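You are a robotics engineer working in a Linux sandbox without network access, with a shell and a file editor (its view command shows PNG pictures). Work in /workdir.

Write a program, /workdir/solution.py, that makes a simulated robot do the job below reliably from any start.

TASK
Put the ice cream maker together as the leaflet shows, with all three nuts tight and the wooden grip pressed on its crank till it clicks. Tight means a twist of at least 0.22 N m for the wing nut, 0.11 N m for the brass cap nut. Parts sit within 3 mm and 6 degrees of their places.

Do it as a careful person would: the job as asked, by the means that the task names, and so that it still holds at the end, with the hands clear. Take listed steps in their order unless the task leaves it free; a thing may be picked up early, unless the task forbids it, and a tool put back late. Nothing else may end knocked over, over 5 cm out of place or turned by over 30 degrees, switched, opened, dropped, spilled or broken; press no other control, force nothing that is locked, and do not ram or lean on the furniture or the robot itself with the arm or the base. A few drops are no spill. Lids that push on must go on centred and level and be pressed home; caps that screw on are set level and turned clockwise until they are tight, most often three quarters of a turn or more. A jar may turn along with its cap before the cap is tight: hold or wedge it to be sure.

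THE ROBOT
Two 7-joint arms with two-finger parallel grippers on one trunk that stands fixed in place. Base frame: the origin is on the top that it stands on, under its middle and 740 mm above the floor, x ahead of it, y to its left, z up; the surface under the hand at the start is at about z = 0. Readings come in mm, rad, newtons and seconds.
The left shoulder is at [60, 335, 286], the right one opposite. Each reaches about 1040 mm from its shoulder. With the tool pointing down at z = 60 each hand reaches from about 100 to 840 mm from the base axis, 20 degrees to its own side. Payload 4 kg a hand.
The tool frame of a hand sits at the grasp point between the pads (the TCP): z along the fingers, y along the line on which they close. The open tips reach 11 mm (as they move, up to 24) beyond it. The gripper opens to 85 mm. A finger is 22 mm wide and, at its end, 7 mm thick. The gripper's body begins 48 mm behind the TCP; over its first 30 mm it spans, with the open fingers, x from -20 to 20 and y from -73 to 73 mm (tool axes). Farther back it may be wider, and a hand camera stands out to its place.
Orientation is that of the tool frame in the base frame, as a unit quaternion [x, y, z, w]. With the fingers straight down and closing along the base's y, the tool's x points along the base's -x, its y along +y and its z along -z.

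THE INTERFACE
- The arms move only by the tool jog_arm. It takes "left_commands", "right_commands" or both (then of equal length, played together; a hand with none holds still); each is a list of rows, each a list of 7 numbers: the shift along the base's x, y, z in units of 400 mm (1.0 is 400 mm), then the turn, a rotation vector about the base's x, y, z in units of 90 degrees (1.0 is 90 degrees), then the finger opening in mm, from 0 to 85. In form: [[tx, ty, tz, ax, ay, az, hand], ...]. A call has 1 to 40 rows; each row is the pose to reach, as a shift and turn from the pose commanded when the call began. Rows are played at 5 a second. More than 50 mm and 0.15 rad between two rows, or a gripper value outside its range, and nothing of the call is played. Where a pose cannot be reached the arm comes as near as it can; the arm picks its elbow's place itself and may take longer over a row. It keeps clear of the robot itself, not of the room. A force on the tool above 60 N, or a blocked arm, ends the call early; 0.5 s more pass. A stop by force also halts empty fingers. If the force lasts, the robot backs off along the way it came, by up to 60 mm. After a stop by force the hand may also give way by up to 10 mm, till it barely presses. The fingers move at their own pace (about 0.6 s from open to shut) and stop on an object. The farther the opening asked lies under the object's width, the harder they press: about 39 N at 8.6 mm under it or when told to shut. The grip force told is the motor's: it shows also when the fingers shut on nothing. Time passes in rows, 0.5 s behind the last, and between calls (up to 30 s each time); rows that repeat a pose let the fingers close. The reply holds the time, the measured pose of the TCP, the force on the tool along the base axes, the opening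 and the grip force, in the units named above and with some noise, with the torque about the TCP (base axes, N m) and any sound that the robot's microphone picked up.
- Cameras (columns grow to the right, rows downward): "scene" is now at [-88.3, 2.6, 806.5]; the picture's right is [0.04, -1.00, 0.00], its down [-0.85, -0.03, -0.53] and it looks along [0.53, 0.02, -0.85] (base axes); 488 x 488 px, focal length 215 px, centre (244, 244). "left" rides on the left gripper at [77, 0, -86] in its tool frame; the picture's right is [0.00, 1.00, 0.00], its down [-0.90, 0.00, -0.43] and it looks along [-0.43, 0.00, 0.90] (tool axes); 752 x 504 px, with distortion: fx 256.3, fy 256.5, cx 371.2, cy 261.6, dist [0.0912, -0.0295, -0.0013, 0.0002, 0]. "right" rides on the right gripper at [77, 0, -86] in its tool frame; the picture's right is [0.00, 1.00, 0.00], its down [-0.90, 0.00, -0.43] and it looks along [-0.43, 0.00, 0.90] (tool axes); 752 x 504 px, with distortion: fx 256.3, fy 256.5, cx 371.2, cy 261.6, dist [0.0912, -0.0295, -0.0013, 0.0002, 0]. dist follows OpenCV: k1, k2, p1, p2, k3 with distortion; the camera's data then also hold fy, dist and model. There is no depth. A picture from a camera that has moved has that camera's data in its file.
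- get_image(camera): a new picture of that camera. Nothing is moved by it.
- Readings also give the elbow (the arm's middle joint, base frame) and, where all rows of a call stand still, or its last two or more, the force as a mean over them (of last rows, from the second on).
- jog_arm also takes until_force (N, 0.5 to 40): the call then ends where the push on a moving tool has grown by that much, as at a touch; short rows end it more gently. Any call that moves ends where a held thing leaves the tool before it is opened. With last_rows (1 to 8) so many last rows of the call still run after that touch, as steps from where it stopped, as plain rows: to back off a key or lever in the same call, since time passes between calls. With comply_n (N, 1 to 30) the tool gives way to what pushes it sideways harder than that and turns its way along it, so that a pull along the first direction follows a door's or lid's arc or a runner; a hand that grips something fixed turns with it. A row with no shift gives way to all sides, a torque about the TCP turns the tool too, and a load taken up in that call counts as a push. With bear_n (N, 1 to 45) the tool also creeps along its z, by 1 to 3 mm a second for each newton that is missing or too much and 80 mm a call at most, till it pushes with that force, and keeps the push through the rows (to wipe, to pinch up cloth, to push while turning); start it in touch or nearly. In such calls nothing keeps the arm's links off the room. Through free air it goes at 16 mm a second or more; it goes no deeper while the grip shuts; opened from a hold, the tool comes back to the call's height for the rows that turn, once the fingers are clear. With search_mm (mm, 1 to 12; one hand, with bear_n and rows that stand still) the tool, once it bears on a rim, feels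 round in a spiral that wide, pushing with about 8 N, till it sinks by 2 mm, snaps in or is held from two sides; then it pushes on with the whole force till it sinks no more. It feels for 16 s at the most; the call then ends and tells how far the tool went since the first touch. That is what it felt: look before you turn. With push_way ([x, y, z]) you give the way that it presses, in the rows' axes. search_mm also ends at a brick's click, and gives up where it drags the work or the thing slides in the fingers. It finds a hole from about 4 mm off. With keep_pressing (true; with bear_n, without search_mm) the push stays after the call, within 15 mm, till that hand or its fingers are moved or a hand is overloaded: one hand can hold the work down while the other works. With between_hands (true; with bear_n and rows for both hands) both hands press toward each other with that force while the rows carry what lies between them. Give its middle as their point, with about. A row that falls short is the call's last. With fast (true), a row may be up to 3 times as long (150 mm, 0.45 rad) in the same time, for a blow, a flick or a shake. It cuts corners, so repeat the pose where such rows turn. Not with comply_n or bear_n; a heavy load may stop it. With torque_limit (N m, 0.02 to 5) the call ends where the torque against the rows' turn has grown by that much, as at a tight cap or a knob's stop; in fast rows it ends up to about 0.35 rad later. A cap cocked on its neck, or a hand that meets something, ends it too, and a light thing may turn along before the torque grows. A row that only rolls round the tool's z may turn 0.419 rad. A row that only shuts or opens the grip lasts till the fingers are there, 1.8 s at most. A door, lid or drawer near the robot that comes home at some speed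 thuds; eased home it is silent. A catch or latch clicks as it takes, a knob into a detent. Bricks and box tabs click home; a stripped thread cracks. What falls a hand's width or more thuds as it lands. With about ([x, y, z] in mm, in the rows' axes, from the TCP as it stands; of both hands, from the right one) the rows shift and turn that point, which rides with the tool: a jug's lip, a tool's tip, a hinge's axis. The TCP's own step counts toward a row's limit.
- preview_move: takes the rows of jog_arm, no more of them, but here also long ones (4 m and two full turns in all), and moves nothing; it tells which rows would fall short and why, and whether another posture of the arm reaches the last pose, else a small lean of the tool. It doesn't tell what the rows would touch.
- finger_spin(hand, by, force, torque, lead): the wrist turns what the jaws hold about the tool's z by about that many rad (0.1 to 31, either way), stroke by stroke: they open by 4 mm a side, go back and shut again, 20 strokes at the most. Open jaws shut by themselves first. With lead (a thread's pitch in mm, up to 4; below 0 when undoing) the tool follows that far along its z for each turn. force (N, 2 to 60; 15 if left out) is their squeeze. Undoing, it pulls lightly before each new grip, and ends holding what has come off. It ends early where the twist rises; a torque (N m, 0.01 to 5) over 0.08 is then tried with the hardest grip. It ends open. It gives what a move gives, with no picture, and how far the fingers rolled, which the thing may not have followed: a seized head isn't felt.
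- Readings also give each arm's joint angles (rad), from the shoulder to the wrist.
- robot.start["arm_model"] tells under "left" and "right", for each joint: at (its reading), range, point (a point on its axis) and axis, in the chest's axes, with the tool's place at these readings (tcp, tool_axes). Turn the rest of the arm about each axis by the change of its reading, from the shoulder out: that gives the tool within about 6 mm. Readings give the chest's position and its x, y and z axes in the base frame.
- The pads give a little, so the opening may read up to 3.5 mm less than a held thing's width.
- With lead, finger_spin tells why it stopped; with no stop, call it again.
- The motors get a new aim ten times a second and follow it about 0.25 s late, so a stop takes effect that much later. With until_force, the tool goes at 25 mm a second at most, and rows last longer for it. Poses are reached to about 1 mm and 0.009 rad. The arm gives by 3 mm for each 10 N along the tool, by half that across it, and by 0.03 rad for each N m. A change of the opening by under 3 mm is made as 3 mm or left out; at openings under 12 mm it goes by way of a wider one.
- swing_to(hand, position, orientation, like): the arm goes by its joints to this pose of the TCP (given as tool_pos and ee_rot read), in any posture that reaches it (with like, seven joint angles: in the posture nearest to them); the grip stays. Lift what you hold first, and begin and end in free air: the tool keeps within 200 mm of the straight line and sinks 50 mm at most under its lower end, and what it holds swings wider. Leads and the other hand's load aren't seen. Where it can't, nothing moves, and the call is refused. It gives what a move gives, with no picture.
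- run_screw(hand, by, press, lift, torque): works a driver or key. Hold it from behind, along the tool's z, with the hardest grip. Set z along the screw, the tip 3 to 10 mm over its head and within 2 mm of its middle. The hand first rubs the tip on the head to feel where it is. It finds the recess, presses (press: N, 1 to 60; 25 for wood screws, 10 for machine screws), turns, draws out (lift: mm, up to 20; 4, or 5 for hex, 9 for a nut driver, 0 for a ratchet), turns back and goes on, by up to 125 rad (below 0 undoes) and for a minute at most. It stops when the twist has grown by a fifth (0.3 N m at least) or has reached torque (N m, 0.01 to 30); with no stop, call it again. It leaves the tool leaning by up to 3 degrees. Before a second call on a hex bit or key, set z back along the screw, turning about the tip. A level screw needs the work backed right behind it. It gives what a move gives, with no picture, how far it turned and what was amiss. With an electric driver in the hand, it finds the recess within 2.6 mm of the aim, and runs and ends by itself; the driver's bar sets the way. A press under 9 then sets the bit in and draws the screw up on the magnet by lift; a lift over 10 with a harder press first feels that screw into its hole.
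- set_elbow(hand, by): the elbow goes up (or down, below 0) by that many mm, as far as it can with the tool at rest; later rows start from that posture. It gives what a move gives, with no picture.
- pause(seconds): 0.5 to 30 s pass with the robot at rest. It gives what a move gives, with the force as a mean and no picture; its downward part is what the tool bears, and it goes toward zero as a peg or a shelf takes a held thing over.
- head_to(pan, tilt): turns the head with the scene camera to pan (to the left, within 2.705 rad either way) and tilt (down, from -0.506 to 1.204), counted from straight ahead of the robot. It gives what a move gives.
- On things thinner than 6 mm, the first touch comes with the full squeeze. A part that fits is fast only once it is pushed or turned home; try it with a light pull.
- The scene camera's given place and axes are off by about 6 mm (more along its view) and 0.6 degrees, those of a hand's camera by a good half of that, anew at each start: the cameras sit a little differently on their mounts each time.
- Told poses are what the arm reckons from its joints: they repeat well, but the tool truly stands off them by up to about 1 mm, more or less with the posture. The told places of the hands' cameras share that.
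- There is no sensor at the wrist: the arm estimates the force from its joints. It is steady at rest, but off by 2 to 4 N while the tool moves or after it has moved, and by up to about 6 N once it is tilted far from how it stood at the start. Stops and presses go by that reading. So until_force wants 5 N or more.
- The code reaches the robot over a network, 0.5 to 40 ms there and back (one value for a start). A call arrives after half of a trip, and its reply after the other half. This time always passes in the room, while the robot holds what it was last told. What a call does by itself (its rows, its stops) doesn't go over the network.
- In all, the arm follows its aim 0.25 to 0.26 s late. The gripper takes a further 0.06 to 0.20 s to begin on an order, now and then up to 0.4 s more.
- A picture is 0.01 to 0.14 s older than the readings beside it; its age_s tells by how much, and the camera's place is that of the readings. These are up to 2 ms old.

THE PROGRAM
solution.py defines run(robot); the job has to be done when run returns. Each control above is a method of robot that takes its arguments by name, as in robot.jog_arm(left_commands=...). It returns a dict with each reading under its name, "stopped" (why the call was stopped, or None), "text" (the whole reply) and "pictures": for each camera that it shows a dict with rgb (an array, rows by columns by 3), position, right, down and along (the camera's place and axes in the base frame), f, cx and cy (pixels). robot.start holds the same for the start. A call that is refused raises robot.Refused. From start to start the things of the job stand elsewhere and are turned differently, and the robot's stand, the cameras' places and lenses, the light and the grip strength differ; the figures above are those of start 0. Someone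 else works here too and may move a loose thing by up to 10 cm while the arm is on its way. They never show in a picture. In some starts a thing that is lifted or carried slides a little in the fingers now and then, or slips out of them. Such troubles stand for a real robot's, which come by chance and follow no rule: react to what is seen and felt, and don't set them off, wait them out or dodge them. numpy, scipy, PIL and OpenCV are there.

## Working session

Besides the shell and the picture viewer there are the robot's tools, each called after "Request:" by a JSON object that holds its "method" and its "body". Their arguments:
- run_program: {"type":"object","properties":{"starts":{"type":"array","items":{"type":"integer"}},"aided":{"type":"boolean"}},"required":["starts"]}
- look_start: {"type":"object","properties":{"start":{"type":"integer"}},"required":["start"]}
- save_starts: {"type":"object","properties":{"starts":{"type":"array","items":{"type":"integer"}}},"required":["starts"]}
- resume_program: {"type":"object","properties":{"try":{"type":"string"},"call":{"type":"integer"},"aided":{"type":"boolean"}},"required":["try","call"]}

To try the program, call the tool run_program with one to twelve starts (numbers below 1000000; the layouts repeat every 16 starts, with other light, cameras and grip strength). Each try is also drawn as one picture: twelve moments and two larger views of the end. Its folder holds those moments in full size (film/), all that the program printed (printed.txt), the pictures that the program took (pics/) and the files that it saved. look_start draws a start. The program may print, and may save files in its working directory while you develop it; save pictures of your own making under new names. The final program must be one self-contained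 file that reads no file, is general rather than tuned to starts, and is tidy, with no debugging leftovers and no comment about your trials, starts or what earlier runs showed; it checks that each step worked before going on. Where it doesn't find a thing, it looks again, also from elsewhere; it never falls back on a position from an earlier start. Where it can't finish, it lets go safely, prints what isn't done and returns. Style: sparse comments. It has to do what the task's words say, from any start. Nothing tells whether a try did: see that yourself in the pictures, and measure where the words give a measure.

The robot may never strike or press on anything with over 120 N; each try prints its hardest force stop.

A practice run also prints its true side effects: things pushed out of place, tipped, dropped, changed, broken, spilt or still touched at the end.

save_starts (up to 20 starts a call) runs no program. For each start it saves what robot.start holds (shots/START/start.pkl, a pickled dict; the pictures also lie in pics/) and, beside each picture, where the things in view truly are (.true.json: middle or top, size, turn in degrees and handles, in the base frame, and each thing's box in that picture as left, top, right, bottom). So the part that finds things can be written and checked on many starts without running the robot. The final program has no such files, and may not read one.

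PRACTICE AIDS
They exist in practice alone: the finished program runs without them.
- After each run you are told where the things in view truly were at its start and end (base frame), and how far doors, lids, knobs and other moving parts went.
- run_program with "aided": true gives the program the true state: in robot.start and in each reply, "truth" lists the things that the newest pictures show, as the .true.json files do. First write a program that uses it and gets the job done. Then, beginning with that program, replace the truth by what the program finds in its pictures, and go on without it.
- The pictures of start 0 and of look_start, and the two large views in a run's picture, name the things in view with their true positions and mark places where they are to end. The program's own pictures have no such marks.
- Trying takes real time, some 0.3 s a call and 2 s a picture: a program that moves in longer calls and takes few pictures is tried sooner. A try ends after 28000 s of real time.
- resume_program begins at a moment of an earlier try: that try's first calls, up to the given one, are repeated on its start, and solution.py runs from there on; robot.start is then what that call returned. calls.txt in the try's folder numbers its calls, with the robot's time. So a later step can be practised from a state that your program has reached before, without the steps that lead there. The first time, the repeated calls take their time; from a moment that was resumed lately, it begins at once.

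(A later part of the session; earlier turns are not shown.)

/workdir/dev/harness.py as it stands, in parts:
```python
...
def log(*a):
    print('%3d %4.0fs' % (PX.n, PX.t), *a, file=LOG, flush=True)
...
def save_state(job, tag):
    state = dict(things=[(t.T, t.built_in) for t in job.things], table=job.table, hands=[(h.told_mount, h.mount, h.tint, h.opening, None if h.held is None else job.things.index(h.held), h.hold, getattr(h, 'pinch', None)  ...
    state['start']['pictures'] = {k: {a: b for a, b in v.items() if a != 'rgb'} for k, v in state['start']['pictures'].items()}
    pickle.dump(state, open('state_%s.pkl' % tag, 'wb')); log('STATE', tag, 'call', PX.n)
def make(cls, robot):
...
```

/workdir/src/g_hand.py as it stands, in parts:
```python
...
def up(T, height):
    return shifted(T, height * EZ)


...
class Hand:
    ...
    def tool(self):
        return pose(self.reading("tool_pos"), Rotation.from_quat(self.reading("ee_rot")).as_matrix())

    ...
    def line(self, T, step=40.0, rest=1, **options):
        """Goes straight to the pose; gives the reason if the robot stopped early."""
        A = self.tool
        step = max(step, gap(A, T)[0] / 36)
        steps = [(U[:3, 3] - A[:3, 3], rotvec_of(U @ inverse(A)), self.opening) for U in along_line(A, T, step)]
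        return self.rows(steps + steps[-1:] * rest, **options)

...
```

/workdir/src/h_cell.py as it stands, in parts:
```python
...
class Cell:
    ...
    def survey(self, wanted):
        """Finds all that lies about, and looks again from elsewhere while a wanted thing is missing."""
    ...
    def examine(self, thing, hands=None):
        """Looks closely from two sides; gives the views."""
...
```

```bash
cd /workdir && cat dev/harness.py dev/mk.py dev/lib.py dev/mont.py /tmp/x5.py; ls runs/013_start0 | head -80; cat runs/013_start0/log.txt | cut -c1-220 | head -150
```

```text
# ================= dev harness
import base64, pickle, time, traceback
np.set_printoptions(precision=1, suppress=True, linewidth=220)
LOG = open('log.txt', 'w')
class Proxy:
    def __init__(s, robot): s.r, s.start, s.Refused, s.n, s.t = robot, robot.start, robot.Refused, CALL0, 0
    def __getattr__(s, name):
        def call(**kw):
            try: o = getattr(s.r, name)(**kw)
            except s.Refused as e: log('REFUSED', name, e); raise
            s.n += 1; s.t = o.get('time', s.t)
            extra = {k: v for k, v in o.items() if not any(x in k for x in ('tool_pos', 'ee_rot', 'wrist_force', '_moment', '_width', 'grasp_force', 'joint', 'elbow', 'chest', 'head', 'truth', 'pictures', 'text', 'time', 'stopped', 'mean force', 'taken', 'stops so far'))}
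            if name != 'get_image' and (extra or o['stopped'] or len(kw) > 1 and name == 'jog_arm'):
                h = kw.get('hand') or ('left' if 'left_commands' in kw else 'right')
                log('    ', name, h[0], {k: v for k, v in kw.items() if 'commands' not in k and k not in ('position', 'orientation', 'like', 'hand')}, o[h + '_tool_pos'], 'F', o[h + '_wrist_force'], 'Mz', o[h + '_moment'][2], 'w', o[h + '_width'], (o['stopped'] or '').replace('stopped in ', '').replace('the commanded pose now lies on the row', '')[:110], extra or '')
            return o
        return call
def log(*a):
    print('%3d %4.0fs' % (PX.n, PX.t), *a, file=LOG, flush=True)
def fmt(x):
    if isinstance(x, Thing): return x.kind.name
    if isinstance(x, Kind): return x.name
    if isinstance(x, Hand): return x.side
    if isinstance(x, np.ndarray) and x.shape == (4, 4): return '%s z%s yaw %.1f' % (x[:3, 3], np.array2string(x[:3, 2], precision=3), heading(x[:3, 0]) / DEG)
    if isinstance(x, (float, np.floating)): return '%.2f' % x
    if isinstance(x, (list, tuple)): return '(' + ', '.join(fmt(y) for y in x) + ')' if len(x) < 3 and not any(isinstance(y, View) for y in x) else '[%d]' % len(x)
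    if isinstance(x, (bool, np.bool_, int, str)) or x is None: return str(x)
    return '.'
def watch(owner, name, after=None):
    f = owner[name] if isinstance(owner, dict) else getattr(owner, name)
    def g(*a, **k):
        t = time.process_time()
        try: r = f(*a, **k)
        except Trouble as e: log(name, 'TROUBLE', e); raise
        t = time.process_time() - t
        log(name, *[fmt(x) for x in a if isinstance(x, (Thing, Kind))], '->', fmt(r), after(r, *a) or '' if after else '', '(%.1fs)' % t if t > 1.5 else '')
        return r
    if isinstance(owner, dict): owner[name] = g
    else: setattr(owner, name, g)
def snap(view, items, name):
    c = view.project(apply(items[0][1], items[0][0].middle)); half = int(np.clip(view.f[0] * norm(items[0][0].points - items[0][0].middle).max() / norm(apply(items[0][1], items[0][0].middle) - view.eye) * 1.3 + 25, 60, 300)); s = 260 / half
    M = np.array([[s, 0, 260 - s * c[0]], [0, s, 260 - s * c[1]]]); im = cv2.warpAffine(view.rgb[..., ::-1], M, (520, 520), flags=cv2.INTER_CUBIC)
    for k, (shape, T) in enumerate(items):
        for u in view.contour(shape, T, step=max(1, 7 / s))[1] @ M[:, :2].T + M[:, 2]:
            cv2.circle(im, tuple((u * 16).astype(int).tolist()), 16, [(255, 255, 0), (255, 0, 255), (0, 255, 255)][k % 3], -1, cv2.LINE_AA, 4)
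    cv2.imwrite('v%03d_%s.jpg' % (PX.n, name.replace(' ', '')), im)
    pickle.dump((view.picture, view.camera, view.tool, view.tint, [T for _, T in items], getattr(view, 'width', 85)), open('v%03d_%s.pkl' % (PX.n, name.replace(' ', '')), 'wb'))
TRUE = {'pail': 'ice cream pail', 'can': 'cream can', 'dasher': 'dasher', 'lid': 'can lid', 'frame': 'cross frame', 'crank': 'crank arm', 'cap nut': 'brass cap nut', 'grip': 'crank grip', 'wing nut': 'wing nut'}
def truth(name, cam='scene'):
    if 'truth' in PX.start:
        log('   TRUTH', name, [(t['centre'], t['yaw'], t['tilt'], t['foot_top_z']) for t in PX.get_image(camera=cam)['truth'] if t['name'] == TRUE[name]])
def save_state(job, tag):
    state = dict(things=[(t.T, t.built_in) for t in job.things], table=job.table, hands=[(h.told_mount, h.mount, h.tint, h.opening, None if h.held is None else job.things.index(h.held), h.hold, getattr(h, 'pinch', None) and tuple(h.pinch)) for h in job.hands], start={k: START[k] for k in ('arm_model', 'chest position', 'pictures')}, call=PX.n)
    state['start']['pictures'] = {k: {a: b for a, b in v.items() if a != 'rgb'} for k, v in state['start']['pictures'].items()}
    pickle.dump(state, open('state_%s.pkl' % tag, 'wb')); log('STATE', tag, 'call', PX.n)
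def make(cls, robot):
    global PX, START
    PX = Proxy(robot); START = PX.start
    if STATE is None: return cls(PX)
    state = pickle.loads(base64.b64decode(STATE)); START = PX.start = {**PX.start, **state['start']}
    job = cls(PX); job.table, job.calibrated = state['table'], True
    for t, x in zip(job.things, state['things']): t.T, t.built_in = x
    for h, x in zip(job.hands, state['hands']):
        h.told_mount, h.mount, h.tint, h.opening, k, h.hold, p = x; h.held = None if k is None else job.things[k]; h.pinch = p and Pinch(*p)
    return job
watch(globals(), 'search', lambda r, *a: None)
def _studied(r, c, t, views):
    if t.T is not None: snap(views[-1], [(t.kind.shape, t.T)], t.kind.name); return fmt(t.T) + ' like ' + ' '.join('%.2f' % likeness(t.kind, t.T, [v], c.occluders(t)) for v in views[-3:])
watch(Cell, 'study', _studied)
watch(Cell, 'survey')
"""mk.py [-r run tag] files... : builds a dev solution.py (src + harness + files)"""
import sys, glob, base64, pickle, py_compile
a = sys.argv[1:]; head = 'STATE, CALL0 = None, 0\n'
if a and a[0] == '-r':
    b = open(f'/workdir/runs/{a[1]}/state_{a[2]}.pkl', 'rb').read(); n = pickle.loads(b)['call']
    head = f'STATE, CALL0 = {base64.b64encode(b)!r}, {n}\nTAG0 = {a[2]!r}\n'; print('resume', a[1], 'call', n); a = a[3:]
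else: head += 'TAG0 = None\n'
s = ''.join(open(f).read() for f in sorted(glob.glob('/workdir/src/*.py'))) + '\n' + head + ''.join(open(f).read() for f in ['/workdir/dev/harness.py', *a])
open('/workdir/solution.py', 'w').write(s); py_compile.compile('/workdir/solution.py', doraise=True)
import glob, pickle, json, sys, os, time
for _f in sorted(glob.glob('/workdir/src/*.py')):
    exec(compile(open(_f).read(), _f, 'exec'))
sys.path.insert(0, '/workdir/dev')
from mont import mont
np.set_printoptions(precision=2, suppress=True, linewidth=200)

def draw(view, items, crop=None, s=3, others=(), half=None, raw=False):
    if crop is None and half:
        c = view.project(apply(items[0][1], (items[0][0].points.max(0)+items[0][0].points.min(0))/2)); crop = [int(c[0]-half), int(c[1]-half), int(c[0]+half), int(c[1]+half)]
    if crop is None: crop = [0, 0, *view.size]
    M = np.array([[s, 0, -s*crop[0]+(s-1)/2], [0, s, -s*crop[1]+(s-1)/2]], float)
    im = cv2.warpAffine(view.rgb[..., ::-1], M, (int(s*(crop[2]-crop[0])), int(s*(crop[3]-crop[1]))), flags=cv2.INTER_CUBIC)
    if raw: return im
    for k, (shape, T) in enumerate(items):
        X, uv, n = view.contour(shape, T, others, step=max(1.0, 5/s))
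        for u in uv @ M[:, :2].T + M[:, 2]:
            cv2.circle(im, tuple((u*16).astype(int).tolist()), 14, [(255,255,0),(255,0,255),(0,255,255),(0,0,255)][k%4], -1, cv2.LINE_AA, 4)
    return im

_m = {}
def loadv(run, name, hand=None):
    z = pickle.load(open(f'/workdir/runs/{run}/{name}.pkl', 'rb')); p = z['pic']; r = z['read']
    cam = told_camera(p)
    h = hand or min(HANDS, key=lambda h: norm(cam[:3, 3] - r[h + '_tool_pos']))
    if (run, h) not in _m:
        vs = []
        for f in sorted(glob.glob(f'/workdir/runs/{run}/pics/*_{h}.png'))[:5]:
            q = json.load(open(f[:-3] + 'json')); q['rgb'] = cv2.imread(f)[..., ::-1].copy(); vs.append(View(q, np.eye(4)))
        _m[run, h] = finger_mount(vs)
    tool = cam @ inverse(pose([76.8, 0, -86.5 if h == 'left' else -86.95], axes([-0.4305, 0, 0.9025], EY)))
    return View(p, tool @ _m[run, h], tool, r[h + '_width'])
def free(T0): return near(T0, 30, 1)
def flat(T): return np.r_[T[:2, 2] / 0.002]
def each_solid(shape, T, views, its=(4, 3, 2, 1.5, 1.5)):
    """Fit shift and scale per solid to check dimensions."""
    for i, so in enumerate(shape.solids):
        c = (so.max(0) + so.min(0)) / 2; x = np.r_[0, 0, 0, 0, 0, 0.]; half = (so.max(0) - so.min(0)) / 2
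        rest = [(Shape([s for j, s in enumerate(shape.solids) if j != i]), T)] if len(shape.solids) > 1 else []
        for reach in its:
            sh = Shape([c + x[:3] + (so - c) * (1 + x[3:] / half)]); seen = []
            for v in views:
                X, uv, n = v.contour(sh, T, rest, step=1.5)
                if len(X) < 3: continue
                s = np.arange(-reach, reach + .01, .125); e = v.edge(uv[:, None] + s[:, None] * n[:, None], n[:, None]); k = e.argmax(1)
                ok = (k > 0) & (k < len(s) - 1) & (e.max(1) > 0.015)
                seen.append((v, ((apply(inverse(T), X) - c - x[:3]) / (1 + x[3:] / half))[ok], (uv + s[k][:, None] * n)[ok], n[ok]))
            x = least_squares(lambda x: np.concatenate([np.sum((v.project(apply(T, c + x[:3] + X * (1 + x[3:] / half))) - uv) * n, 1) for v, X, uv, n in seen] + [x * .1]), x, loss='cauchy', f_scale=.5).x
            x[3:] = np.maximum(x[3:], -0.8 * half)
        print(i, 'lo', c + x[:3] - half - x[3:], 'hi', c + x[:3] + half + x[3:], ' was', c - half, c + half)

def circle(T, views, r, z, at=(0, 0), others=(), its=(5, 3, 2, 1.5), tag='', fixz=False):
    x = np.array([at[0], at[1], z, r], float); a = np.arange(90) * 4 * DEG; u = np.c_[np.cos(a), np.sin(a), 0 * a]
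    for reach in its:
        seen = []
        for v in views:
            X = apply(T, x[:3] + x[3] * u); uv = v.project(X); n = unit(np.roll(uv, 1, 0) - np.roll(uv, -1, 0))[:, ::-1] * [1, -1]
            s = np.arange(-reach, reach + .01, .125); e = v.edge(uv[:, None] + s[:, None] * n[:, None], n[:, None]); k = e.argmax(1)
            ok = (k > 0) & (k < len(s) - 1) & (e.max(1) > 0.012) & v.shows(X, others)
            seen.append((v, u[ok], (uv + s[k][:, None] * n)[ok], n[ok]))
        o = least_squares(lambda x: np.concatenate([np.sum((v.project(apply(T, x[:3] + x[3] * u)) - uv) * n, 1) for v, u, uv, n in seen] + [[(x[2] - z) * (100 if fixz else .1)]]), x, loss='cauchy', f_scale=.5); x = o.x
    print(tag, 'circle xy', x[:2], 'z %.1f r %.2f' % (x[2], x[3]), 'n', len(o.fun), 'med %.2f' % np.median(np.abs(o.fun)))

def survey(i):
    """views (hand views..., scene last), truth dict of layout"""
    f = glob.glob(f'/workdir/runs/01[12]_start{i}/survey.pkl')[0]; z = pickle.load(open(f, 'rb')); st = z['start']
    views = []
    for h in HANDS:
        tool = pose(st[h + '_tool_pos'], Rotation.from_quat(st[h + '_ee_rot']).as_matrix())
        told = inverse(tool) @ told_camera(st['pictures'][h])
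        pics = [st['pictures'][h]] + [p for s, p, r in z['pics'] if s == h]
        m = finger_mount([View(p, np.eye(4)) for p in pics])
        for p in pics:
            T = told_camera(p) @ inverse(told); views.append(View(p, T @ m, T, 85.0))
    p = z['scene']['pictures']['scene']; views.append(View(p, told_camera(p)))
    return views, truth_of(i)
def truth_of(i):
    out = {}
    for f in glob.glob(f'/workdir/shots/*/pics/*.true.json'):
        if int(f.split('/')[3]) % 16 == i % 16:
            for t in json.load(open(f))['things']:
                L = out.setdefault(t['name'], [])
                if not any(norm(np.array(t['centre']) - u['centre']) < 6 for u in L): L.append(t)
    return out
_S = {}
def sv(i):
    if not _S: _S.update(pickle.load(open('/tmp/surveys.pkl', 'rb')))
    return [View(p, c, t) for p, c, t in _S[i][0]], _S[i][1]
def ortho(v, T, z, hx, hy, s=2):
    X = apply(T, grid(np.arange(-hx, hx, 1 / s), np.arange(-hy, hy, 1 / s), [z])); uv = v.project(X).astype(np.float32).reshape(int(2 * hx * s), -1, 2)
    im = cv2.remap(v.rgb[..., ::-1].copy(), uv, None, cv2.INTER_CUBIC)
    for x in range(-hx, hx, 20):
        for y in range(-hy, hy, 20): cv2.circle(im, (int((y + hy) * s), int((x + hx) * s)), 3 if x * y == 0 else 1, (255, 0, 0), -1)
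    return im
import sys, cv2, numpy as np
def mont(files, crop=None, s=1.0, cols=3, out='/tmp/m.png'):
    ims=[]
    for f in files:
        i=cv2.imread(f) if isinstance(f,str) else f
        if crop: i=i[crop[1]:crop[3],crop[0]:crop[2]]
        i=cv2.resize(i,None,fx=s,fy=s,interpolation=cv2.INTER_CUBIC if s>1 else cv2.INTER_AREA)
        if isinstance(f,str): cv2.putText(i,f.split('/')[-1][:-4],(4,16),0,0.55,(0,255,255),1)
        ims.append(i)
    H=max(i.shape[0] for i in ims); W=max(i.shape[1] for i in ims)
    ims=[np.pad(i,((0,H-i.shape[0]),(0,W-i.shape[1]),(0,0))) for i in ims]
    while len(ims)%cols: ims.append(ims[0]*0)
    cv2.imwrite(out,np.vstack([np.hstack(ims[r:r+cols]) for r in range(0,len(ims),cols)]))
if __name__=='__main__':
    crop=None if sys.argv[1]=='-' else list(map(int,sys.argv[1].split(',')))
    mont(sys.argv[4:],crop,float(sys.argv[2]),int(sys.argv[3]))
def run(robot):
    c = make(Cell, robot)
    for h in c.hands: h.line(up(h.tool, max(0, 360 - h.tool[2, 3])))
    c.survey(c.things); save_state(c, 'survey')
    for t in (c.pail, c.can, c.dasher, c.lid, c.frame, *c.wing_nuts, c.crank, c.cap, c.grip):
        c.examine(t); log('   =', t.kind.name, t.middle)
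calls.txt
film
film.png
log.txt
pics
printed.txt
solution.py
state_survey.pkl
v032_pail.jpg
v032_pail.pkl
v035_pail.jpg
v035_pail.pkl
v038_can.jpg
v038_can.pkl
v041_can.jpg
v041_can.pkl
v045_dasher.jpg
v045_dasher.pkl
v048_dasher.jpg
v048_dasher.pkl
v053_lid.jpg
v053_lid.pkl
v056_lid.jpg
v056_lid.pkl
v059_frame.jpg
v059_frame.pkl
v062_frame.jpg
v062_frame.pkl
v065_wingnut.jpg
v065_wingnut.pkl
v069_wingnut.jpg
v069_wingnut.pkl
v072_wingnut.jpg
v072_wingnut.pkl
v076_wingnut.jpg
v076_wingnut.pkl
v079_crank.jpg
v079_crank.pkl
v082_crank.jpg
v082_crank.pkl
v086_capnut.jpg
v086_capnut.pkl
v089_capnut.jpg
v089_capnut.pkl
v092_grip.jpg
v092_grip.pkl
v095_grip.jpg
v095_grip.pkl
 29   76s search pail -> (0.85, [346.4 -63.5  -0.3] z[0. 0. 1.] yaw -45.1)  
 29   76s search leaflet -> (0.59, [ 382.9 -450.     0.1] z[0. 0. 1.] yaw 121.7)  
 29   76s search can -> (0.88, [146.1 147.3   5.5] z[0.044 0.086 0.995] yaw 171.1)  
 29   76s search lid -> (0.93, [ 511.3 -214.5    7.6] z[-0.01   0.023  1.   ] yaw 174.1)  
 29   76s search frame -> (0.94, [ 663.8 -254.2   17.9] z[ 0.005 -0.002  1.   ] yaw 44.9)  
 29   76s search board -> (0.91, [240.5 205.8  -0.3] z[0.    0.001 1.   ] yaw 134.2)  
 29   76s search board -> (0.91, [ 603.2 -193.2   -0.6] z[0.002 0.    1.   ] yaw 134.9)  
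 29   76s search crank -> (0.80, [ 604.3 -177.9    7.5] z[0.017 0.026 1.   ] yaw 135.0)  
 29   76s search dasher -> (0.69, [347.6 106.5  33.1] z[0.993 0.114 0.004] yaw 96.3)  (1.7s)
 29   76s search cap nut -> (0.72, [533.3 106.3   0.8] z[-0.01  -0.001  1.   ] yaw 1.2)  
 29   76s search grip -> (0.77, [598.7  15.    8.6] z[0.897 0.418 0.144] yaw 115.0)  (1.7s)
 29   76s search wing nut -> (0.79, [ 783.2 -124.9    8.9] z[-0.382 -0.924 -0.026] yaw -22.4)  
 29   76s search wing nut -> (0.72, [ 763.4 -246.3    7.5] z[ 0.088 -0.996 -0.009] yaw 5.0)  
 29   76s survey -> None  (15.5s)
 29   76s STATE survey call 29
 32  104s study pail -> [1] [346.9 -63.    0.1] z[0.001 0.001 1.   ] yaw -44.9 like 0.81 
 35  107s study pail -> [2] [346.8 -63.1   0.3] z[0.002 0.002 1.   ] yaw -45.1 like 0.80 0.85 
 35  107s    = pail [347.  -62.9 103.8]
 38  110s study can -> [1] [151.4 161.6   7.8] z[ 0.007 -0.003  1.   ] yaw 171.8 like 0.86 
 41  119s study can -> [2] [151.2 161.8   8. ] z[ 0.008 -0.006  1.   ] yaw 175.4 like 0.88 0.74 
 41  119s    = can [151.8 161.3  80.4]
 45  124s study dasher -> [1] [348.7 106.6  31. ] z[ 0.996  0.092 -0.   ] yaw 95.3 like 0.81 
 48  134s study dasher -> [2] [347.1 107.4  33.3] z[ 0.996  0.09  -0.005] yaw 95.4 like 0.79 0.77 
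 48  134s    = dasher [450.2 116.7  32.8]
 53  142s study lid -> [1] [ 510.8 -212.3    9.7] z[0.002 0.01  1.   ] yaw 174.9 like 0.88 
 56  145s study lid -> [2] [ 510.9 -212.4    9.7] z[0.007 0.01  1.   ] yaw 175.4 like 0.88 0.92 
 56  145s    = lid [ 511.  -212.2   22.7]
 59  151s study frame -> [1] [ 664.4 -255.6   17.6] z[-0.005  0.001  1.   ] yaw 45.0 like 0.91 
 62  155s study frame -> [2] [ 662.6 -254.    19.8] z[0.001 0.002 1.   ] yaw 44.8 like 0.92 0.92 
 62  155s    = frame [ 662.6 -254.    30.8]
 65  161s search wing nut -> (0.83, [ 783.1 -124.1    9.3] z[-0.402 -0.915  0.006] yaw -23.7)  
 65  161s study wing nut -> [1] [ 783.1 -124.1    9.3] z[-0.402 -0.915  0.006] yaw -23.7 like 0.83 
 69  172s search wing nut -> (0.75, [ 783.4 -124.2   10.2] z[-0.423 -0.906 -0.019] yaw -24.9)  
 69  172s study wing nut -> [2] [ 783.4 -124.2   10.2] z[-0.423 -0.906 -0.019] yaw -24.9 like 0.84 0.60 
 69  172s    = wing nut [ 778.3 -135.1    9.9]
 72  178s search wing nut -> (0.81, [ 761.8 -246.    10.6] z[ 0.157 -0.988  0.005] yaw 9.1)  
 72  178s study wing nut -> [1] [ 761.8 -246.    10.6] z[ 0.157 -0.988  0.005] yaw 9.1 like 0.81 
 76  189s search wing nut -> (0.74, [ 762.9 -245.3    9. ] z[ 0.1   -0.994 -0.032] yaw 5.7)  
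 76  189s study wing nut -> [2] [ 762.9 -245.3    9. ] z[ 0.1   -0.994 -0.032] yaw 5.7 like 0.82 0.60 
 76  189s    = wing nut [ 764.1 -257.3    8.6]
 79  194s study crank -> [1] [ 603.9 -177.9    8.3] z[-0.013  0.004  1.   ] yaw 134.8 like 0.87 
 82  205s study crank -> [2] [ 604.8 -176.9    9.5] z[-0.038 -0.027  0.999] yaw 134.7 like 0.85 0.74 
 82  205s    = crank [ 581.6 -154.6   27.2]
 86  214s search cap nut -> (0.81, [531.9 107.    0.4] z[ 0.004 -0.038  0.999] yaw -0.7)  
 86  214s study cap nut -> [1] [531.9 107.    0.4] z[ 0.004 -0.038  0.999] yaw -0.7 like 0.81 
 89  222s search cap nut -> (0.84, [533.5 106.6   0.6] z[-0.061  0.058  0.996] yaw 177.8)  
 89  222s study cap nut -> [2] [533.5 106.6   0.6] z[-0.061  0.058  0.996] yaw 177.8 like 0.78 0.75 
 89  222s    = cap nut [532.9 107.2  10.5]
 92  226s search grip -> (0.85, [599.5  16.    9. ] z[0.894 0.414 0.174] yaw 114.8)  
 92  226s study grip -> [1] [599.5  16.    9. ] z[0.894 0.414 0.174] yaw 114.8 like 0.85 
 95  232s search grip -> (0.89, [599.1  15.7   8.3] z[0.899 0.417 0.131] yaw 114.8)  
 95  232s study grip -> [2] [599.1  15.7   8.3] z[0.899 0.417 0.131] yaw 114.8 like 0.86 0.84 
 95  232s    = grip [621.2  25.9  11.5]
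```

```bash
cd /workdir && python3 dev/mont.py - 0.62 5 runs/013_start0/v*.jpg && python3 -c "
import json,glob
for f in sorted(glob.glob('shots/0/pics/*scene.true.json')):
    for t in json.load(open(f))['things']: print({k:v for k,v in t.items() if k not in ('box',)})
"
```

```text
{'name': 'ice cream pail', 'centre': [346.0, -64.0, 104.0], 'size': [248.0, 200.0, 207.0], 'yaw': 135.0, 'tilt': 0, 'foot_top_z': [0.0, 207.0]}
{'name': 'cream can', 'centre': [153.0, 159.0, 81.0], 'size': [100.0, 100.0, 145.0], 'yaw': 58.0, 'tilt': 0, 'foot_top_z': [8.0, 153.0]}
{'name': 'dasher', 'centre': [450.0, 117.0, 32.0], 'size': [86.0, 88.0, 207.0], 'yaw': 95.0, 'tilt': 90, 'foot_top_z': [-29.0, 94.0]}
{'name': 'can lid', 'centre': [511.0, -214.0, 21.0], 'size': [106.0, 106.0, 26.0], 'yaw': 135.0, 'tilt': 0, 'foot_top_z': [8.0, 34.0]}
{'name': 'cross frame', 'centre': [664.0, -254.0, 29.0], 'size': [248.0, 33.0, 22.0], 'yaw': -135.0, 'tilt': 0, 'foot_top_z': [18.0, 41.0]}
{'name': 'crank arm', 'centre': [582.0, -155.0, 26.0], 'size': [86.0, 22.0, 36.0], 'yaw': 135.0, 'tilt': 0, 'foot_top_z': [8.0, 44.0]}
{'name': 'wing nut', 'centre': [779.0, -137.0, 9.0], 'size': [39.0, 17.0, 24.0], 'yaw': -24.0, 'tilt': 90, 'foot_top_z': [-2.0, 19.0]}
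{'name': 'wing nut', 'centre': [764.0, -258.0, 8.0], 'size': [39.0, 17.0, 24.0], 'yaw': 5.0, 'tilt': 90, 'foot_top_z': [0.0, 17.0]}
{'name': 'brass cap nut', 'centre': [533.0, 106.0, 10.0], 'size': [24.0, 24.0, 20.0], 'yaw': -73.0, 'tilt': 0, 'foot_top_z': [0.0, 20.0]}
{'name': 'crank grip', 'centre': [621.0, 25.0, 12.0], 'size': [26.0, 26.0, 49.0], 'yaw': 113.0, 'tilt': 86, 'foot_top_z': [-8.0, 32.0]}
{'name': 'ice cream maker leaflet', 'centre': [384.0, -449.0, 133.0], 'size': [420.0, 193.0, 265.0], 'yaw': 122.0, 'tilt': 0, 'foot_top_z': [0.0, 265.0]}
{'name': 'ice cream parts board', 'centre': [603.0, -193.0, 9.0], 'size': [240.0, 300.0, 18.0], 'yaw': 135.0, 'tilt': 0, 'foot_top_z': [0.0, 18.0]}
{'name': 'ice cream parts board', 'centre': [241.0, 205.0, 9.0], 'size': [240.0, 300.0, 19.0], 'yaw': 134.0, 'tilt': 0, 'foot_top_z': [0.0, 19.0]}
```

View /tmp/m.png

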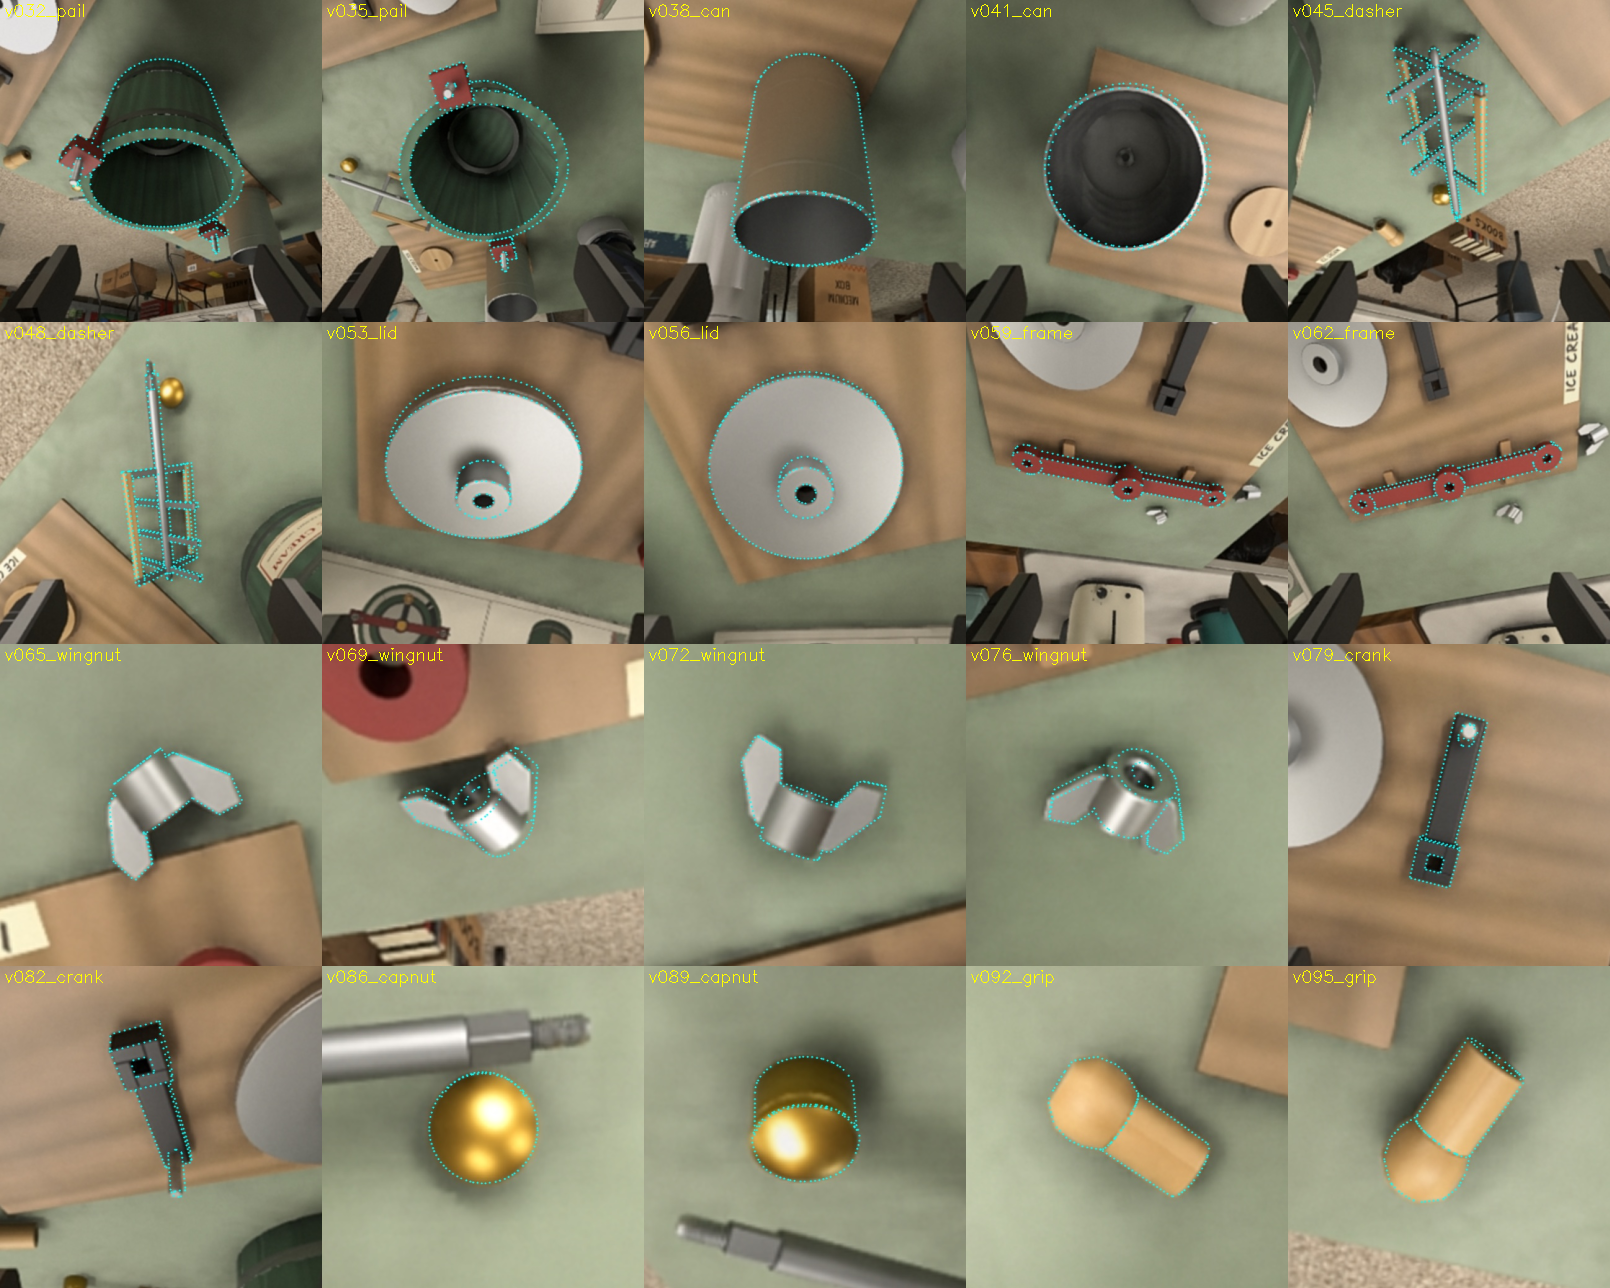

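View /workdir/runs/013_start0/film.png

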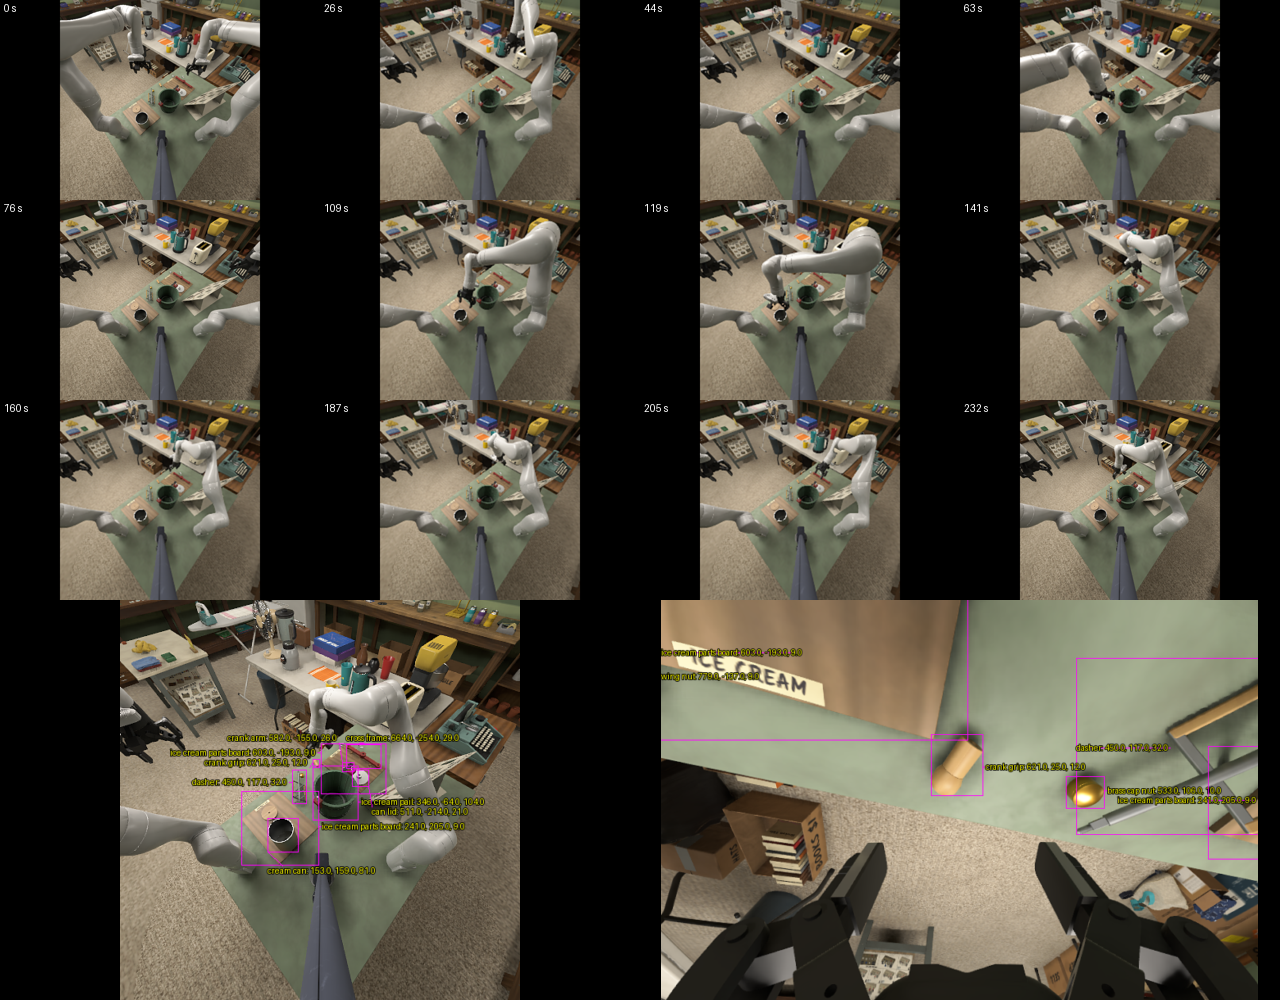

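```bash
cd /workdir && cat > /tmp/x6.py <<'EOF'
def run(robot):
    c = make(Cell, robot)
    for h in c.hands: h.line(up(h.tool, max(0, 360 - h.tool[2, 3])))
    c.survey(c.things); save_state(c, 'survey')
    for t in (c.dasher, *c.wing_nuts, c.grip):
        try: c.examine(t); log('   =', t.kind.name, t.middle)
        except Trouble as e: print(e)
    save_state(c, 'examined')
EOF
python3 dev/mk.py /tmp/x6.py; ls /tmp/*.pkl
```

```text
/tmp/surveys.pkl
```

Request:
{"method": "run_program", "body": {"starts": [16,17,18,19,20,21,22,23], "aided": true}}

```text
start 16: the program ran to its end; ended at 199 s after 58 calls; force stops 0; side effects: none; picture: runs/014_start16/film.png
truly, at the start (base frame, mm): ice cream pail middle [346.0, -64.0, 104.0], turned 135.0 degrees; cream can middle [153.0, 159.0, 81.0], turned 58.0 degrees; dasher middle [450.0, 117.0, 32.0], turned 95.0 degrees; can lid middle [511.0, -214.0, 21.0], turned 135.0 degrees; cross frame middle [664.0, -254.0, 29.0], turned -135.0 degrees; crank arm middle [582.0, -155.0, 26.0], turned 135.0 degrees; wing nut middle [779.0, -137.0, 9.0], turned -24.0 degrees; wing nut middle [764.0, -258.0, 8.0], turned 5.0 degrees; brass cap nut middle [533.0, 106.0, 10.0], turned -73.0 degrees; crank grip middle [621.0, 25.0, 12.0], turned 113.0 degrees; ice cream parts board middle [241.0, 205.0, 9.0], turned 134.0 degrees; ice cream maker leaflet middle [384.0, -449.0, 133.0], turned 122.0 degrees
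truly, at the end (base frame, mm): ice cream pail middle [346.0, -64.0, 104.0], turned 135.0 degrees; cream can middle [153.0, 159.0, 81.0], turned 58.0 degrees; dasher middle [450.0, 117.0, 32.0], turned 95.0 degrees; can lid middle [511.0, -214.0, 21.0], turned 135.0 degrees; cross frame middle [664.0, -254.0, 29.0], turned -135.0 degrees; crank arm middle [582.0, -155.0, 26.0], turned 135.0 degrees; wing nut middle [779.0, -137.0, 9.0], turned -24.0 degrees; wing nut middle [764.0, -258.0, 8.0], turned 5.0 degrees; brass cap nut middle [533.0, 106.0, 10.0], turned -73.0 degrees; crank grip middle [621.0, 25.0, 12.0], turned 113.0 degrees; ice cream parts board middle [603.0, -193.0, 9.0], turned 135.0 degrees; ice cream parts board middle [241.0, 205.0, 9.0], turned 134.0 degrees
truly, parts that move: toaster cancel button slides from 0 (shut) to 2 (open) mm: -0 at the start, -0 to -0 on the way, -0 at the end; toaster browning dial turns from 0 (shut) to 250 (open) degrees: 100 at the start, 100 to 100 on the way, 100 at the end; toaster lever slides from 0 (shut) to 76 (open) mm: -0 at the start, -0 to -0 on the way, -0 at the end

start 17: the program ran to its end; ended at 191 s after 57 calls; force stops 0; side effects: none; picture: runs/014_start17/film.png
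truly, at the start (base frame, mm): ice cream pail middle [346.0, -134.0, 104.0], turned 135.0 degrees; cream can middle [173.0, 32.0, 81.0], turned 9.0 degrees; dasher middle [325.0, -3.0, 32.0], turned -79.0 degrees; can lid middle [518.0, -282.0, 21.0], turned 36.0 degrees; cross frame middle [687.0, -298.0, 29.0], turned -135.0 degrees; crank arm middle [626.0, -250.0, 26.0], turned 131.0 degrees; wing nut middle [787.0, -281.0, 8.0], turned -107.0 degrees; wing nut middle [741.0, -185.0, 16.0], turned -128.0 degrees; brass cap nut middle [626.0, -94.0, 18.0], turned -150.0 degrees; crank grip middle [677.0, -52.0, 16.0], turned 21.0 degrees; ice cream maker leaflet middle [399.0, -529.0, 133.0], turned 136.0 degrees
truly, at the end (base frame, mm): ice cream pail middle [346.0, -134.0, 104.0], turned 135.0 degrees; cream can middle [173.0, 32.0, 81.0], turned 9.0 degrees; dasher middle [325.0, -3.0, 32.0], turned -79.0 degrees; can lid middle [518.0, -282.0, 21.0], turned 36.0 degrees; cross frame middle [687.0, -298.0, 29.0], turned -135.0 degrees; crank arm middle [626.0, -250.0, 26.0], turned 131.0 degrees; wing nut middle [787.0, -281.0, 8.0], turned -107.0 degrees; wing nut middle [741.0, -185.0, 16.0], turned -128.0 degrees; brass cap nut middle [626.0, -94.0, 18.0], turned -150.0 degrees; crank grip middle [677.0, -52.0, 16.0], turned 21.0 degrees; ice cream parts board middle [626.0, -237.0, 9.0], turned 135.0 degrees
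truly, parts that move: toaster browning dial turns from 0 (shut) to 250 (open) degrees: 100 at the start, 100 to 100 on the way, 100 at the end; toaster cancel button slides from 0 (shut) to 2 (open) mm: -0 at the start, -0 to -0 on the way, -0 at the end; toaster lever slides from 0 (shut) to 76 (open) mm: -0 at the start, -0 to -0 on the way, -0 at the end

start 18: the program ran to its end; ended at 157 s after 53 calls; force stops 0; side effects: none; picture: runs/014_start18/film.png
truly, at the start (base frame, mm): ice cream pail middle [382.0, -28.0, 104.0], turned 135.0 degrees; cream can middle [200.0, 101.0, 78.0], turned 19.0 degrees; dasher middle [128.0, 388.0, 32.0], turned 62.0 degrees; can lid middle [564.0, -183.0, 21.0], turned 11.0 degrees; cross frame middle [722.0, -192.0, 29.0], turned -135.0 degrees; crank arm middle [640.0, -93.0, 26.0], turned 135.0 degrees; wing nut middle [552.0, 216.0, 8.0], turned 42.0 degrees; wing nut middle [709.0, 59.0, 8.0], turned 160.0 degrees; brass cap nut middle [540.0, 153.0, 10.0], turned 81.0 degrees; crank grip middle [575.0, 9.0, 12.0], turned -3.0 degrees; ice cream maker leaflet middle [448.0, -393.0, 133.0], turned 138.0 degrees; ice cream parts board middle [294.0, 251.0, 9.0], turned 135.0 degrees; ice cream parts board middle [661.0, -131.0, 9.0], turned 135.0 degrees
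truly, at the end (base frame, mm): ice cream pail middle [382.0, -28.0, 104.0], turned 135.0 degrees; cream can middle [200.0, 101.0, 78.0], turned 19.0 degrees; dasher middle [128.0, 388.0, 32.0], turned 62.0 degrees; can lid middle [564.0, -183.0, 21.0], turned 11.0 degrees; cross frame middle [722.0, -192.0, 29.0], turned -135.0 degrees; crank arm middle [640.0, -93.0, 26.0], turned 135.0 degrees; wing nut middle [709.0, 59.0, 8.0], turned 160.0 degrees; brass cap nut middle [540.0, 153.0, 10.0], turned 81.0 degrees; crank grip middle [575.0, 9.0, 12.0], turned -3.0 degrees; ice cream parts board middle [661.0, -131.0, 9.0], turned 135.0 degrees; ice cream parts board middle [294.0, 251.0, 9.0], turned 135.0 degrees; ice cream maker leaflet middle [448.0, -393.0, 133.0], turned 138.0 degrees

start 19: the program ran to its end; ended at 182 s after 54 calls; force stops 0; side effects: none; picture: runs/014_start19/film.png
truly, at the start (base frame, mm): ice cream pail middle [276.0, -134.0, 104.0], turned 135.0 degrees; cream can middle [142.0, 73.0, 81.0], turned -91.0 degrees; dasher middle [280.0, 122.0, 40.0], turned -99.0 degrees; can lid middle [472.0, -272.0, 21.0], turned 162.0 degrees; cross frame middle [630.0, -328.0, 23.0], turned 63.0 degrees; crank arm middle [534.0, -199.0, 26.0], turned 135.0 degrees; wing nut middle [635.0, -95.0, 9.0], turned -50.0 degrees; wing nut middle [542.0, -58.0, 9.0], turned -152.0 degrees; brass cap nut middle [466.0, 6.0, 10.0], turned 160.0 degrees; crank grip middle [456.0, -106.0, 12.0], turned -162.0 degrees; ice cream maker leaflet middle [345.0, -507.0, 133.0], turned 137.0 degrees; ice cream parts board middle [555.0, -237.0, 9.0], turned 135.0 degrees
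truly, at the end (base frame, mm): ice cream pail middle [276.0, -134.0, 104.0], turned 135.0 degrees; cream can middle [142.0, 73.0, 81.0], turned -91.0 degrees; dasher middle [280.0, 122.0, 40.0], turned -99.0 degrees; can lid middle [472.0, -272.0, 21.0], turned 162.0 degrees; cross frame middle [630.0, -328.0, 23.0], turned 63.0 degrees; crank arm middle [534.0, -199.0, 26.0], turned 135.0 degrees; wing nut middle [635.0, -95.0, 9.0], turned -50.0 degrees; wing nut middle [542.0, -58.0, 9.0], turned -152.0 degrees; brass cap nut middle [466.0, 6.0, 10.0], turned 160.0 degrees; crank grip middle [456.0, -106.0, 12.0], turned -162.0 degrees; ice cream parts board middle [555.0, -237.0, 9.0], turned 135.0 degrees; ice cream maker leaflet middle [345.0, -507.0, 133.0], turned 137.0 degrees; ice cream parts board middle [173.0, 145.0, 9.0], turned 135.0 degrees

start 20: the program ran to its end; ended at 167 s after 54 calls; force stops 0; side effects: none; picture: runs/014_start20/film.png
truly, at the start (base frame, mm): ice cream pail middle [265.0, -101.0, 104.0], turned -135.0 degrees; cream can middle [104.0, 156.0, 81.0], turned 143.0 degrees; dasher middle [74.0, 75.0, 36.0], turned -109.0 degrees; can lid middle [482.0, -261.0, 21.0], turned 93.0 degrees; cross frame middle [676.0, -249.0, 29.0], turned -134.0 degrees; crank arm middle [574.0, -166.0, 26.0], turned 131.0 degrees; wing nut middle [495.0, 147.0, 8.0], turned -106.0 degrees; wing nut middle [539.0, 37.0, 8.0], turned 132.0 degrees; brass cap nut middle [562.0, -73.0, 18.0], turned 166.0 degrees; crank grip middle [488.0, -43.0, 12.0], turned -89.0 degrees; ice cream parts board middle [209.0, 180.0, 9.0], turned 135.0 degrees; ice cream maker leaflet middle [376.0, -483.0, 133.0], turned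 135.0 degrees
truly, at the end (base frame, mm): ice cream pail middle [265.0, -101.0, 104.0], turned -135.0 degrees; cream can middle [104.0, 156.0, 81.0], turned 143.0 degrees; dasher middle [74.0, 75.0, 36.0], turned -109.0 degrees; can lid middle [482.0, -261.0, 21.0], turned 93.0 degrees; cross frame middle [676.0, -249.0, 29.0], turned -134.0 degrees; crank arm middle [574.0, -166.0, 26.0], turned 131.0 degrees; wing nut middle [495.0, 147.0, 8.0], turned -106.0 degrees; wing nut middle [539.0, 37.0, 8.0], turned 132.0 degrees; brass cap nut middle [562.0, -73.0, 18.0], turned 166.0 degrees; crank grip middle [488.0, -43.0, 12.0], turned -89.0 degrees; ice cream parts board middle [592.0, -205.0, 9.0], turned 131.0 degrees; ice cream maker leaflet middle [376.0, -483.0, 133.0], turned 135.0 degrees; ice cream parts board middle [209.0, 180.0, 9.0], turned 135.0 degrees

start 21: the program ran to its end; ended at 162 s after 55 calls; force stops 0; side effects: none; picture: runs/014_start21/film.png
truly, at the start (base frame, mm): ice cream pail middle [393.0, -19.0, 104.0], turned 132.0 degrees; cream can middle [266.0, 172.0, 81.0], turned -97.0 degrees; dasher middle [129.0, 398.0, 32.0], turned -127.0 degrees; can lid middle [569.0, -152.0, 21.0], turned 135.0 degrees; cross frame middle [775.0, -180.0, 27.0], turned -116.0 degrees; crank arm middle [640.0, -93.0, 26.0], turned 135.0 degrees; wing nut middle [480.0, 208.0, 8.0], turned -100.0 degrees; wing nut middle [606.0, 109.0, 8.0], turned 94.0 degrees; brass cap nut middle [504.0, 163.0, 10.0], turned 131.0 degrees; crank grip middle [796.0, -16.0, 12.0], turned -65.0 degrees; ice cream parts board middle [291.0, 259.0, 9.0], turned 136.0 degrees; ice cream maker leaflet middle [437.0, -397.0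, 133.0], turned 129.0 degrees
truly, at the end (base frame, mm): ice cream pail middle [393.0, -19.0, 104.0], turned 132.0 degrees; cream can middle [266.0, 172.0, 81.0], turned -97.0 degrees; dasher middle [129.0, 398.0, 32.0], turned -127.0 degrees; can lid middle [569.0, -152.0, 21.0], turned 135.0 degrees; cross frame middle [775.0, -180.0, 27.0], turned -116.0 degrees; crank arm middle [640.0, -93.0, 26.0], turned 135.0 degrees; wing nut middle [480.0, 208.0, 8.0], turned -100.0 degrees; wing nut middle [606.0, 109.0, 8.0], turned 94.0 degrees; brass cap nut middle [504.0, 163.0, 10.0], turned 131.0 degrees; crank grip middle [796.0, -16.0, 12.0], turned -65.0 degrees; ice cream parts board middle [661.0, -131.0, 9.0], turned 135.0 degrees; ice cream maker leaflet middle [437.0, -397.0, 133.0], turned 129.0 degrees; toaster cancel button middle [1001.0, -393.0, 38.0], slid to -0.0 (shut 0.0, open 2.0)
truly, parts that move: toaster cancel button slides from 0 (shut) to 2 (open) mm: -0 at the start, -0 to -0 on the way, -0 at the end

start 22: the program ran to its end; ended at 185 s after 57 calls; force stops 0; side effects: none; picture: runs/014_start22/film.png
truly, at the start (base frame, mm): ice cream pail middle [382.0, -28.0, 104.0], turned 135.0 degrees; cream can middle [233.0, 154.0, 81.0], turned -92.0 degrees; dasher middle [424.0, 121.0, 32.0], turned 120.0 degrees; can lid middle [569.0, -152.0, 21.0], turned 135.0 degrees; cross frame middle [722.0, -192.0, 29.0], turned -135.0 degrees; crank arm middle [640.0, -93.0, 26.0], turned 135.0 degrees; wing nut middle [814.0, -173.0, 8.0], turned 46.0 degrees; wing nut middle [679.0, 74.0, 8.0], turned -155.0 degrees; brass cap nut middle [748.0, -317.0, 10.0], turned 19.0 degrees; crank grip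 middle [616.0, 95.0, 12.0], turned 26.0 degrees; ice cream maker leaflet middle [453.0, -393.0, 133.0], turned 134.0 degrees; ice cream parts board middle [661.0, -131.0, 9.0], turned 135.0 degrees; ice cream parts board middle [292.0, 257.0, 9.0], turned 133.0 degrees
truly, at the end (base frame, mm): ice cream pail middle [382.0, -28.0, 104.0], turned 135.0 degrees; cream can middle [233.0, 154.0, 81.0], turned -92.0 degrees; dasher middle [424.0, 121.0, 32.0], turned 120.0 degrees; can lid middle [569.0, -152.0, 21.0], turned 135.0 degrees; cross frame middle [722.0, -192.0, 29.0], turned -135.0 degrees; crank arm middle [640.0, -93.0, 26.0], turned 135.0 degrees; wing nut middle [814.0, -173.0, 8.0], turned 46.0 degrees; wing nut middle [679.0, 74.0, 8.0], turned -155.0 degrees; crank grip middle [616.0, 95.0, 12.0], turned 26.0 degrees; ice cream parts board middle [661.0, -131.0, 9.0], turned 135.0 degrees; ice cream parts board middle [292.0, 257.0, 9.0], turned 133.0 degrees
truly, parts that move: toaster browning dial turns from 0 (shut) to 250 (open) degrees: 100 at the start, 100 to 100 on the way, 100 at the end; toaster lever slides from 0 (shut) to 76 (open) mm: -0 at the start, -0 to -0 on the way, -0 at the end; toaster cancel button slides from 0 (shut) to 2 (open) mm: -0 at the start, -0 to -0 on the way, -0 at the end

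start 23: the program ran to its end; ended at 180 s after 53 calls; force stops 0; side effects: none; picture: runs/014_start23/film.png
truly, at the start (base frame, mm): ice cream pail middle [346.0, -64.0, 104.0], turned 135.0 degrees; cream can middle [206.0, 90.0, 81.0], turned -174.0 degrees; dasher middle [398.0, 64.0, 97.0], turned -52.0 degrees; can lid middle [548.0, -218.0, 21.0], turned 148.0 degrees; cross frame middle [710.0, -226.0, 29.0], turned -136.0 degrees; crank arm middle [651.0, -123.0, 26.0], turned -104.0 degrees; wing nut middle [604.0, 81.0, 8.0], turned 80.0 degrees; wing nut middle [512.0, 95.0, 8.0], turned 4.0 degrees; brass cap nut middle [717.0, -142.0, 18.0], turned 120.0 degrees; crank grip middle [594.0, 20.0, 12.0], turned -132.0 degrees; ice cream maker leaflet middle [395.0, -451.0, 133.0], turned 143.0 degrees; ice cream parts board middle [244.0, 216.0, 9.0], turned 135.0 degrees; ice cream parts board middle [650.0, -164.0, 9.0], turned 134.0 degrees
truly, at the end (base frame, mm): ice cream pail middle [346.0, -64.0, 104.0], turned 135.0 degrees; cream can middle [206.0, 90.0, 81.0], turned -174.0 degrees; dasher middle [398.0, 64.0, 97.0], turned -52.0 degrees; can lid middle [548.0, -218.0, 21.0], turned 148.0 degrees; cross frame middle [710.0, -226.0, 29.0], turned -136.0 degrees; crank arm middle [651.0, -123.0, 26.0], turned -104.0 degrees; wing nut middle [604.0, 81.0, 8.0], turned 80.0 degrees; wing nut middle [512.0, 95.0, 8.0], turned 4.0 degrees; brass cap nut middle [717.0, -142.0, 18.0], turned 120.0 degrees; crank grip middle [594.0, 20.0, 12.0], turned -132.0 degrees; ice cream parts board middle [650.0, -164.0, 9.0], turned 134.0 degrees; ice cream maker leaflet middle [395.0, -451.0, 133.0], turned 143.0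 degrees; ice cream parts board middle [244.0, 216.0, 9.0], turned 135.0 degrees
```

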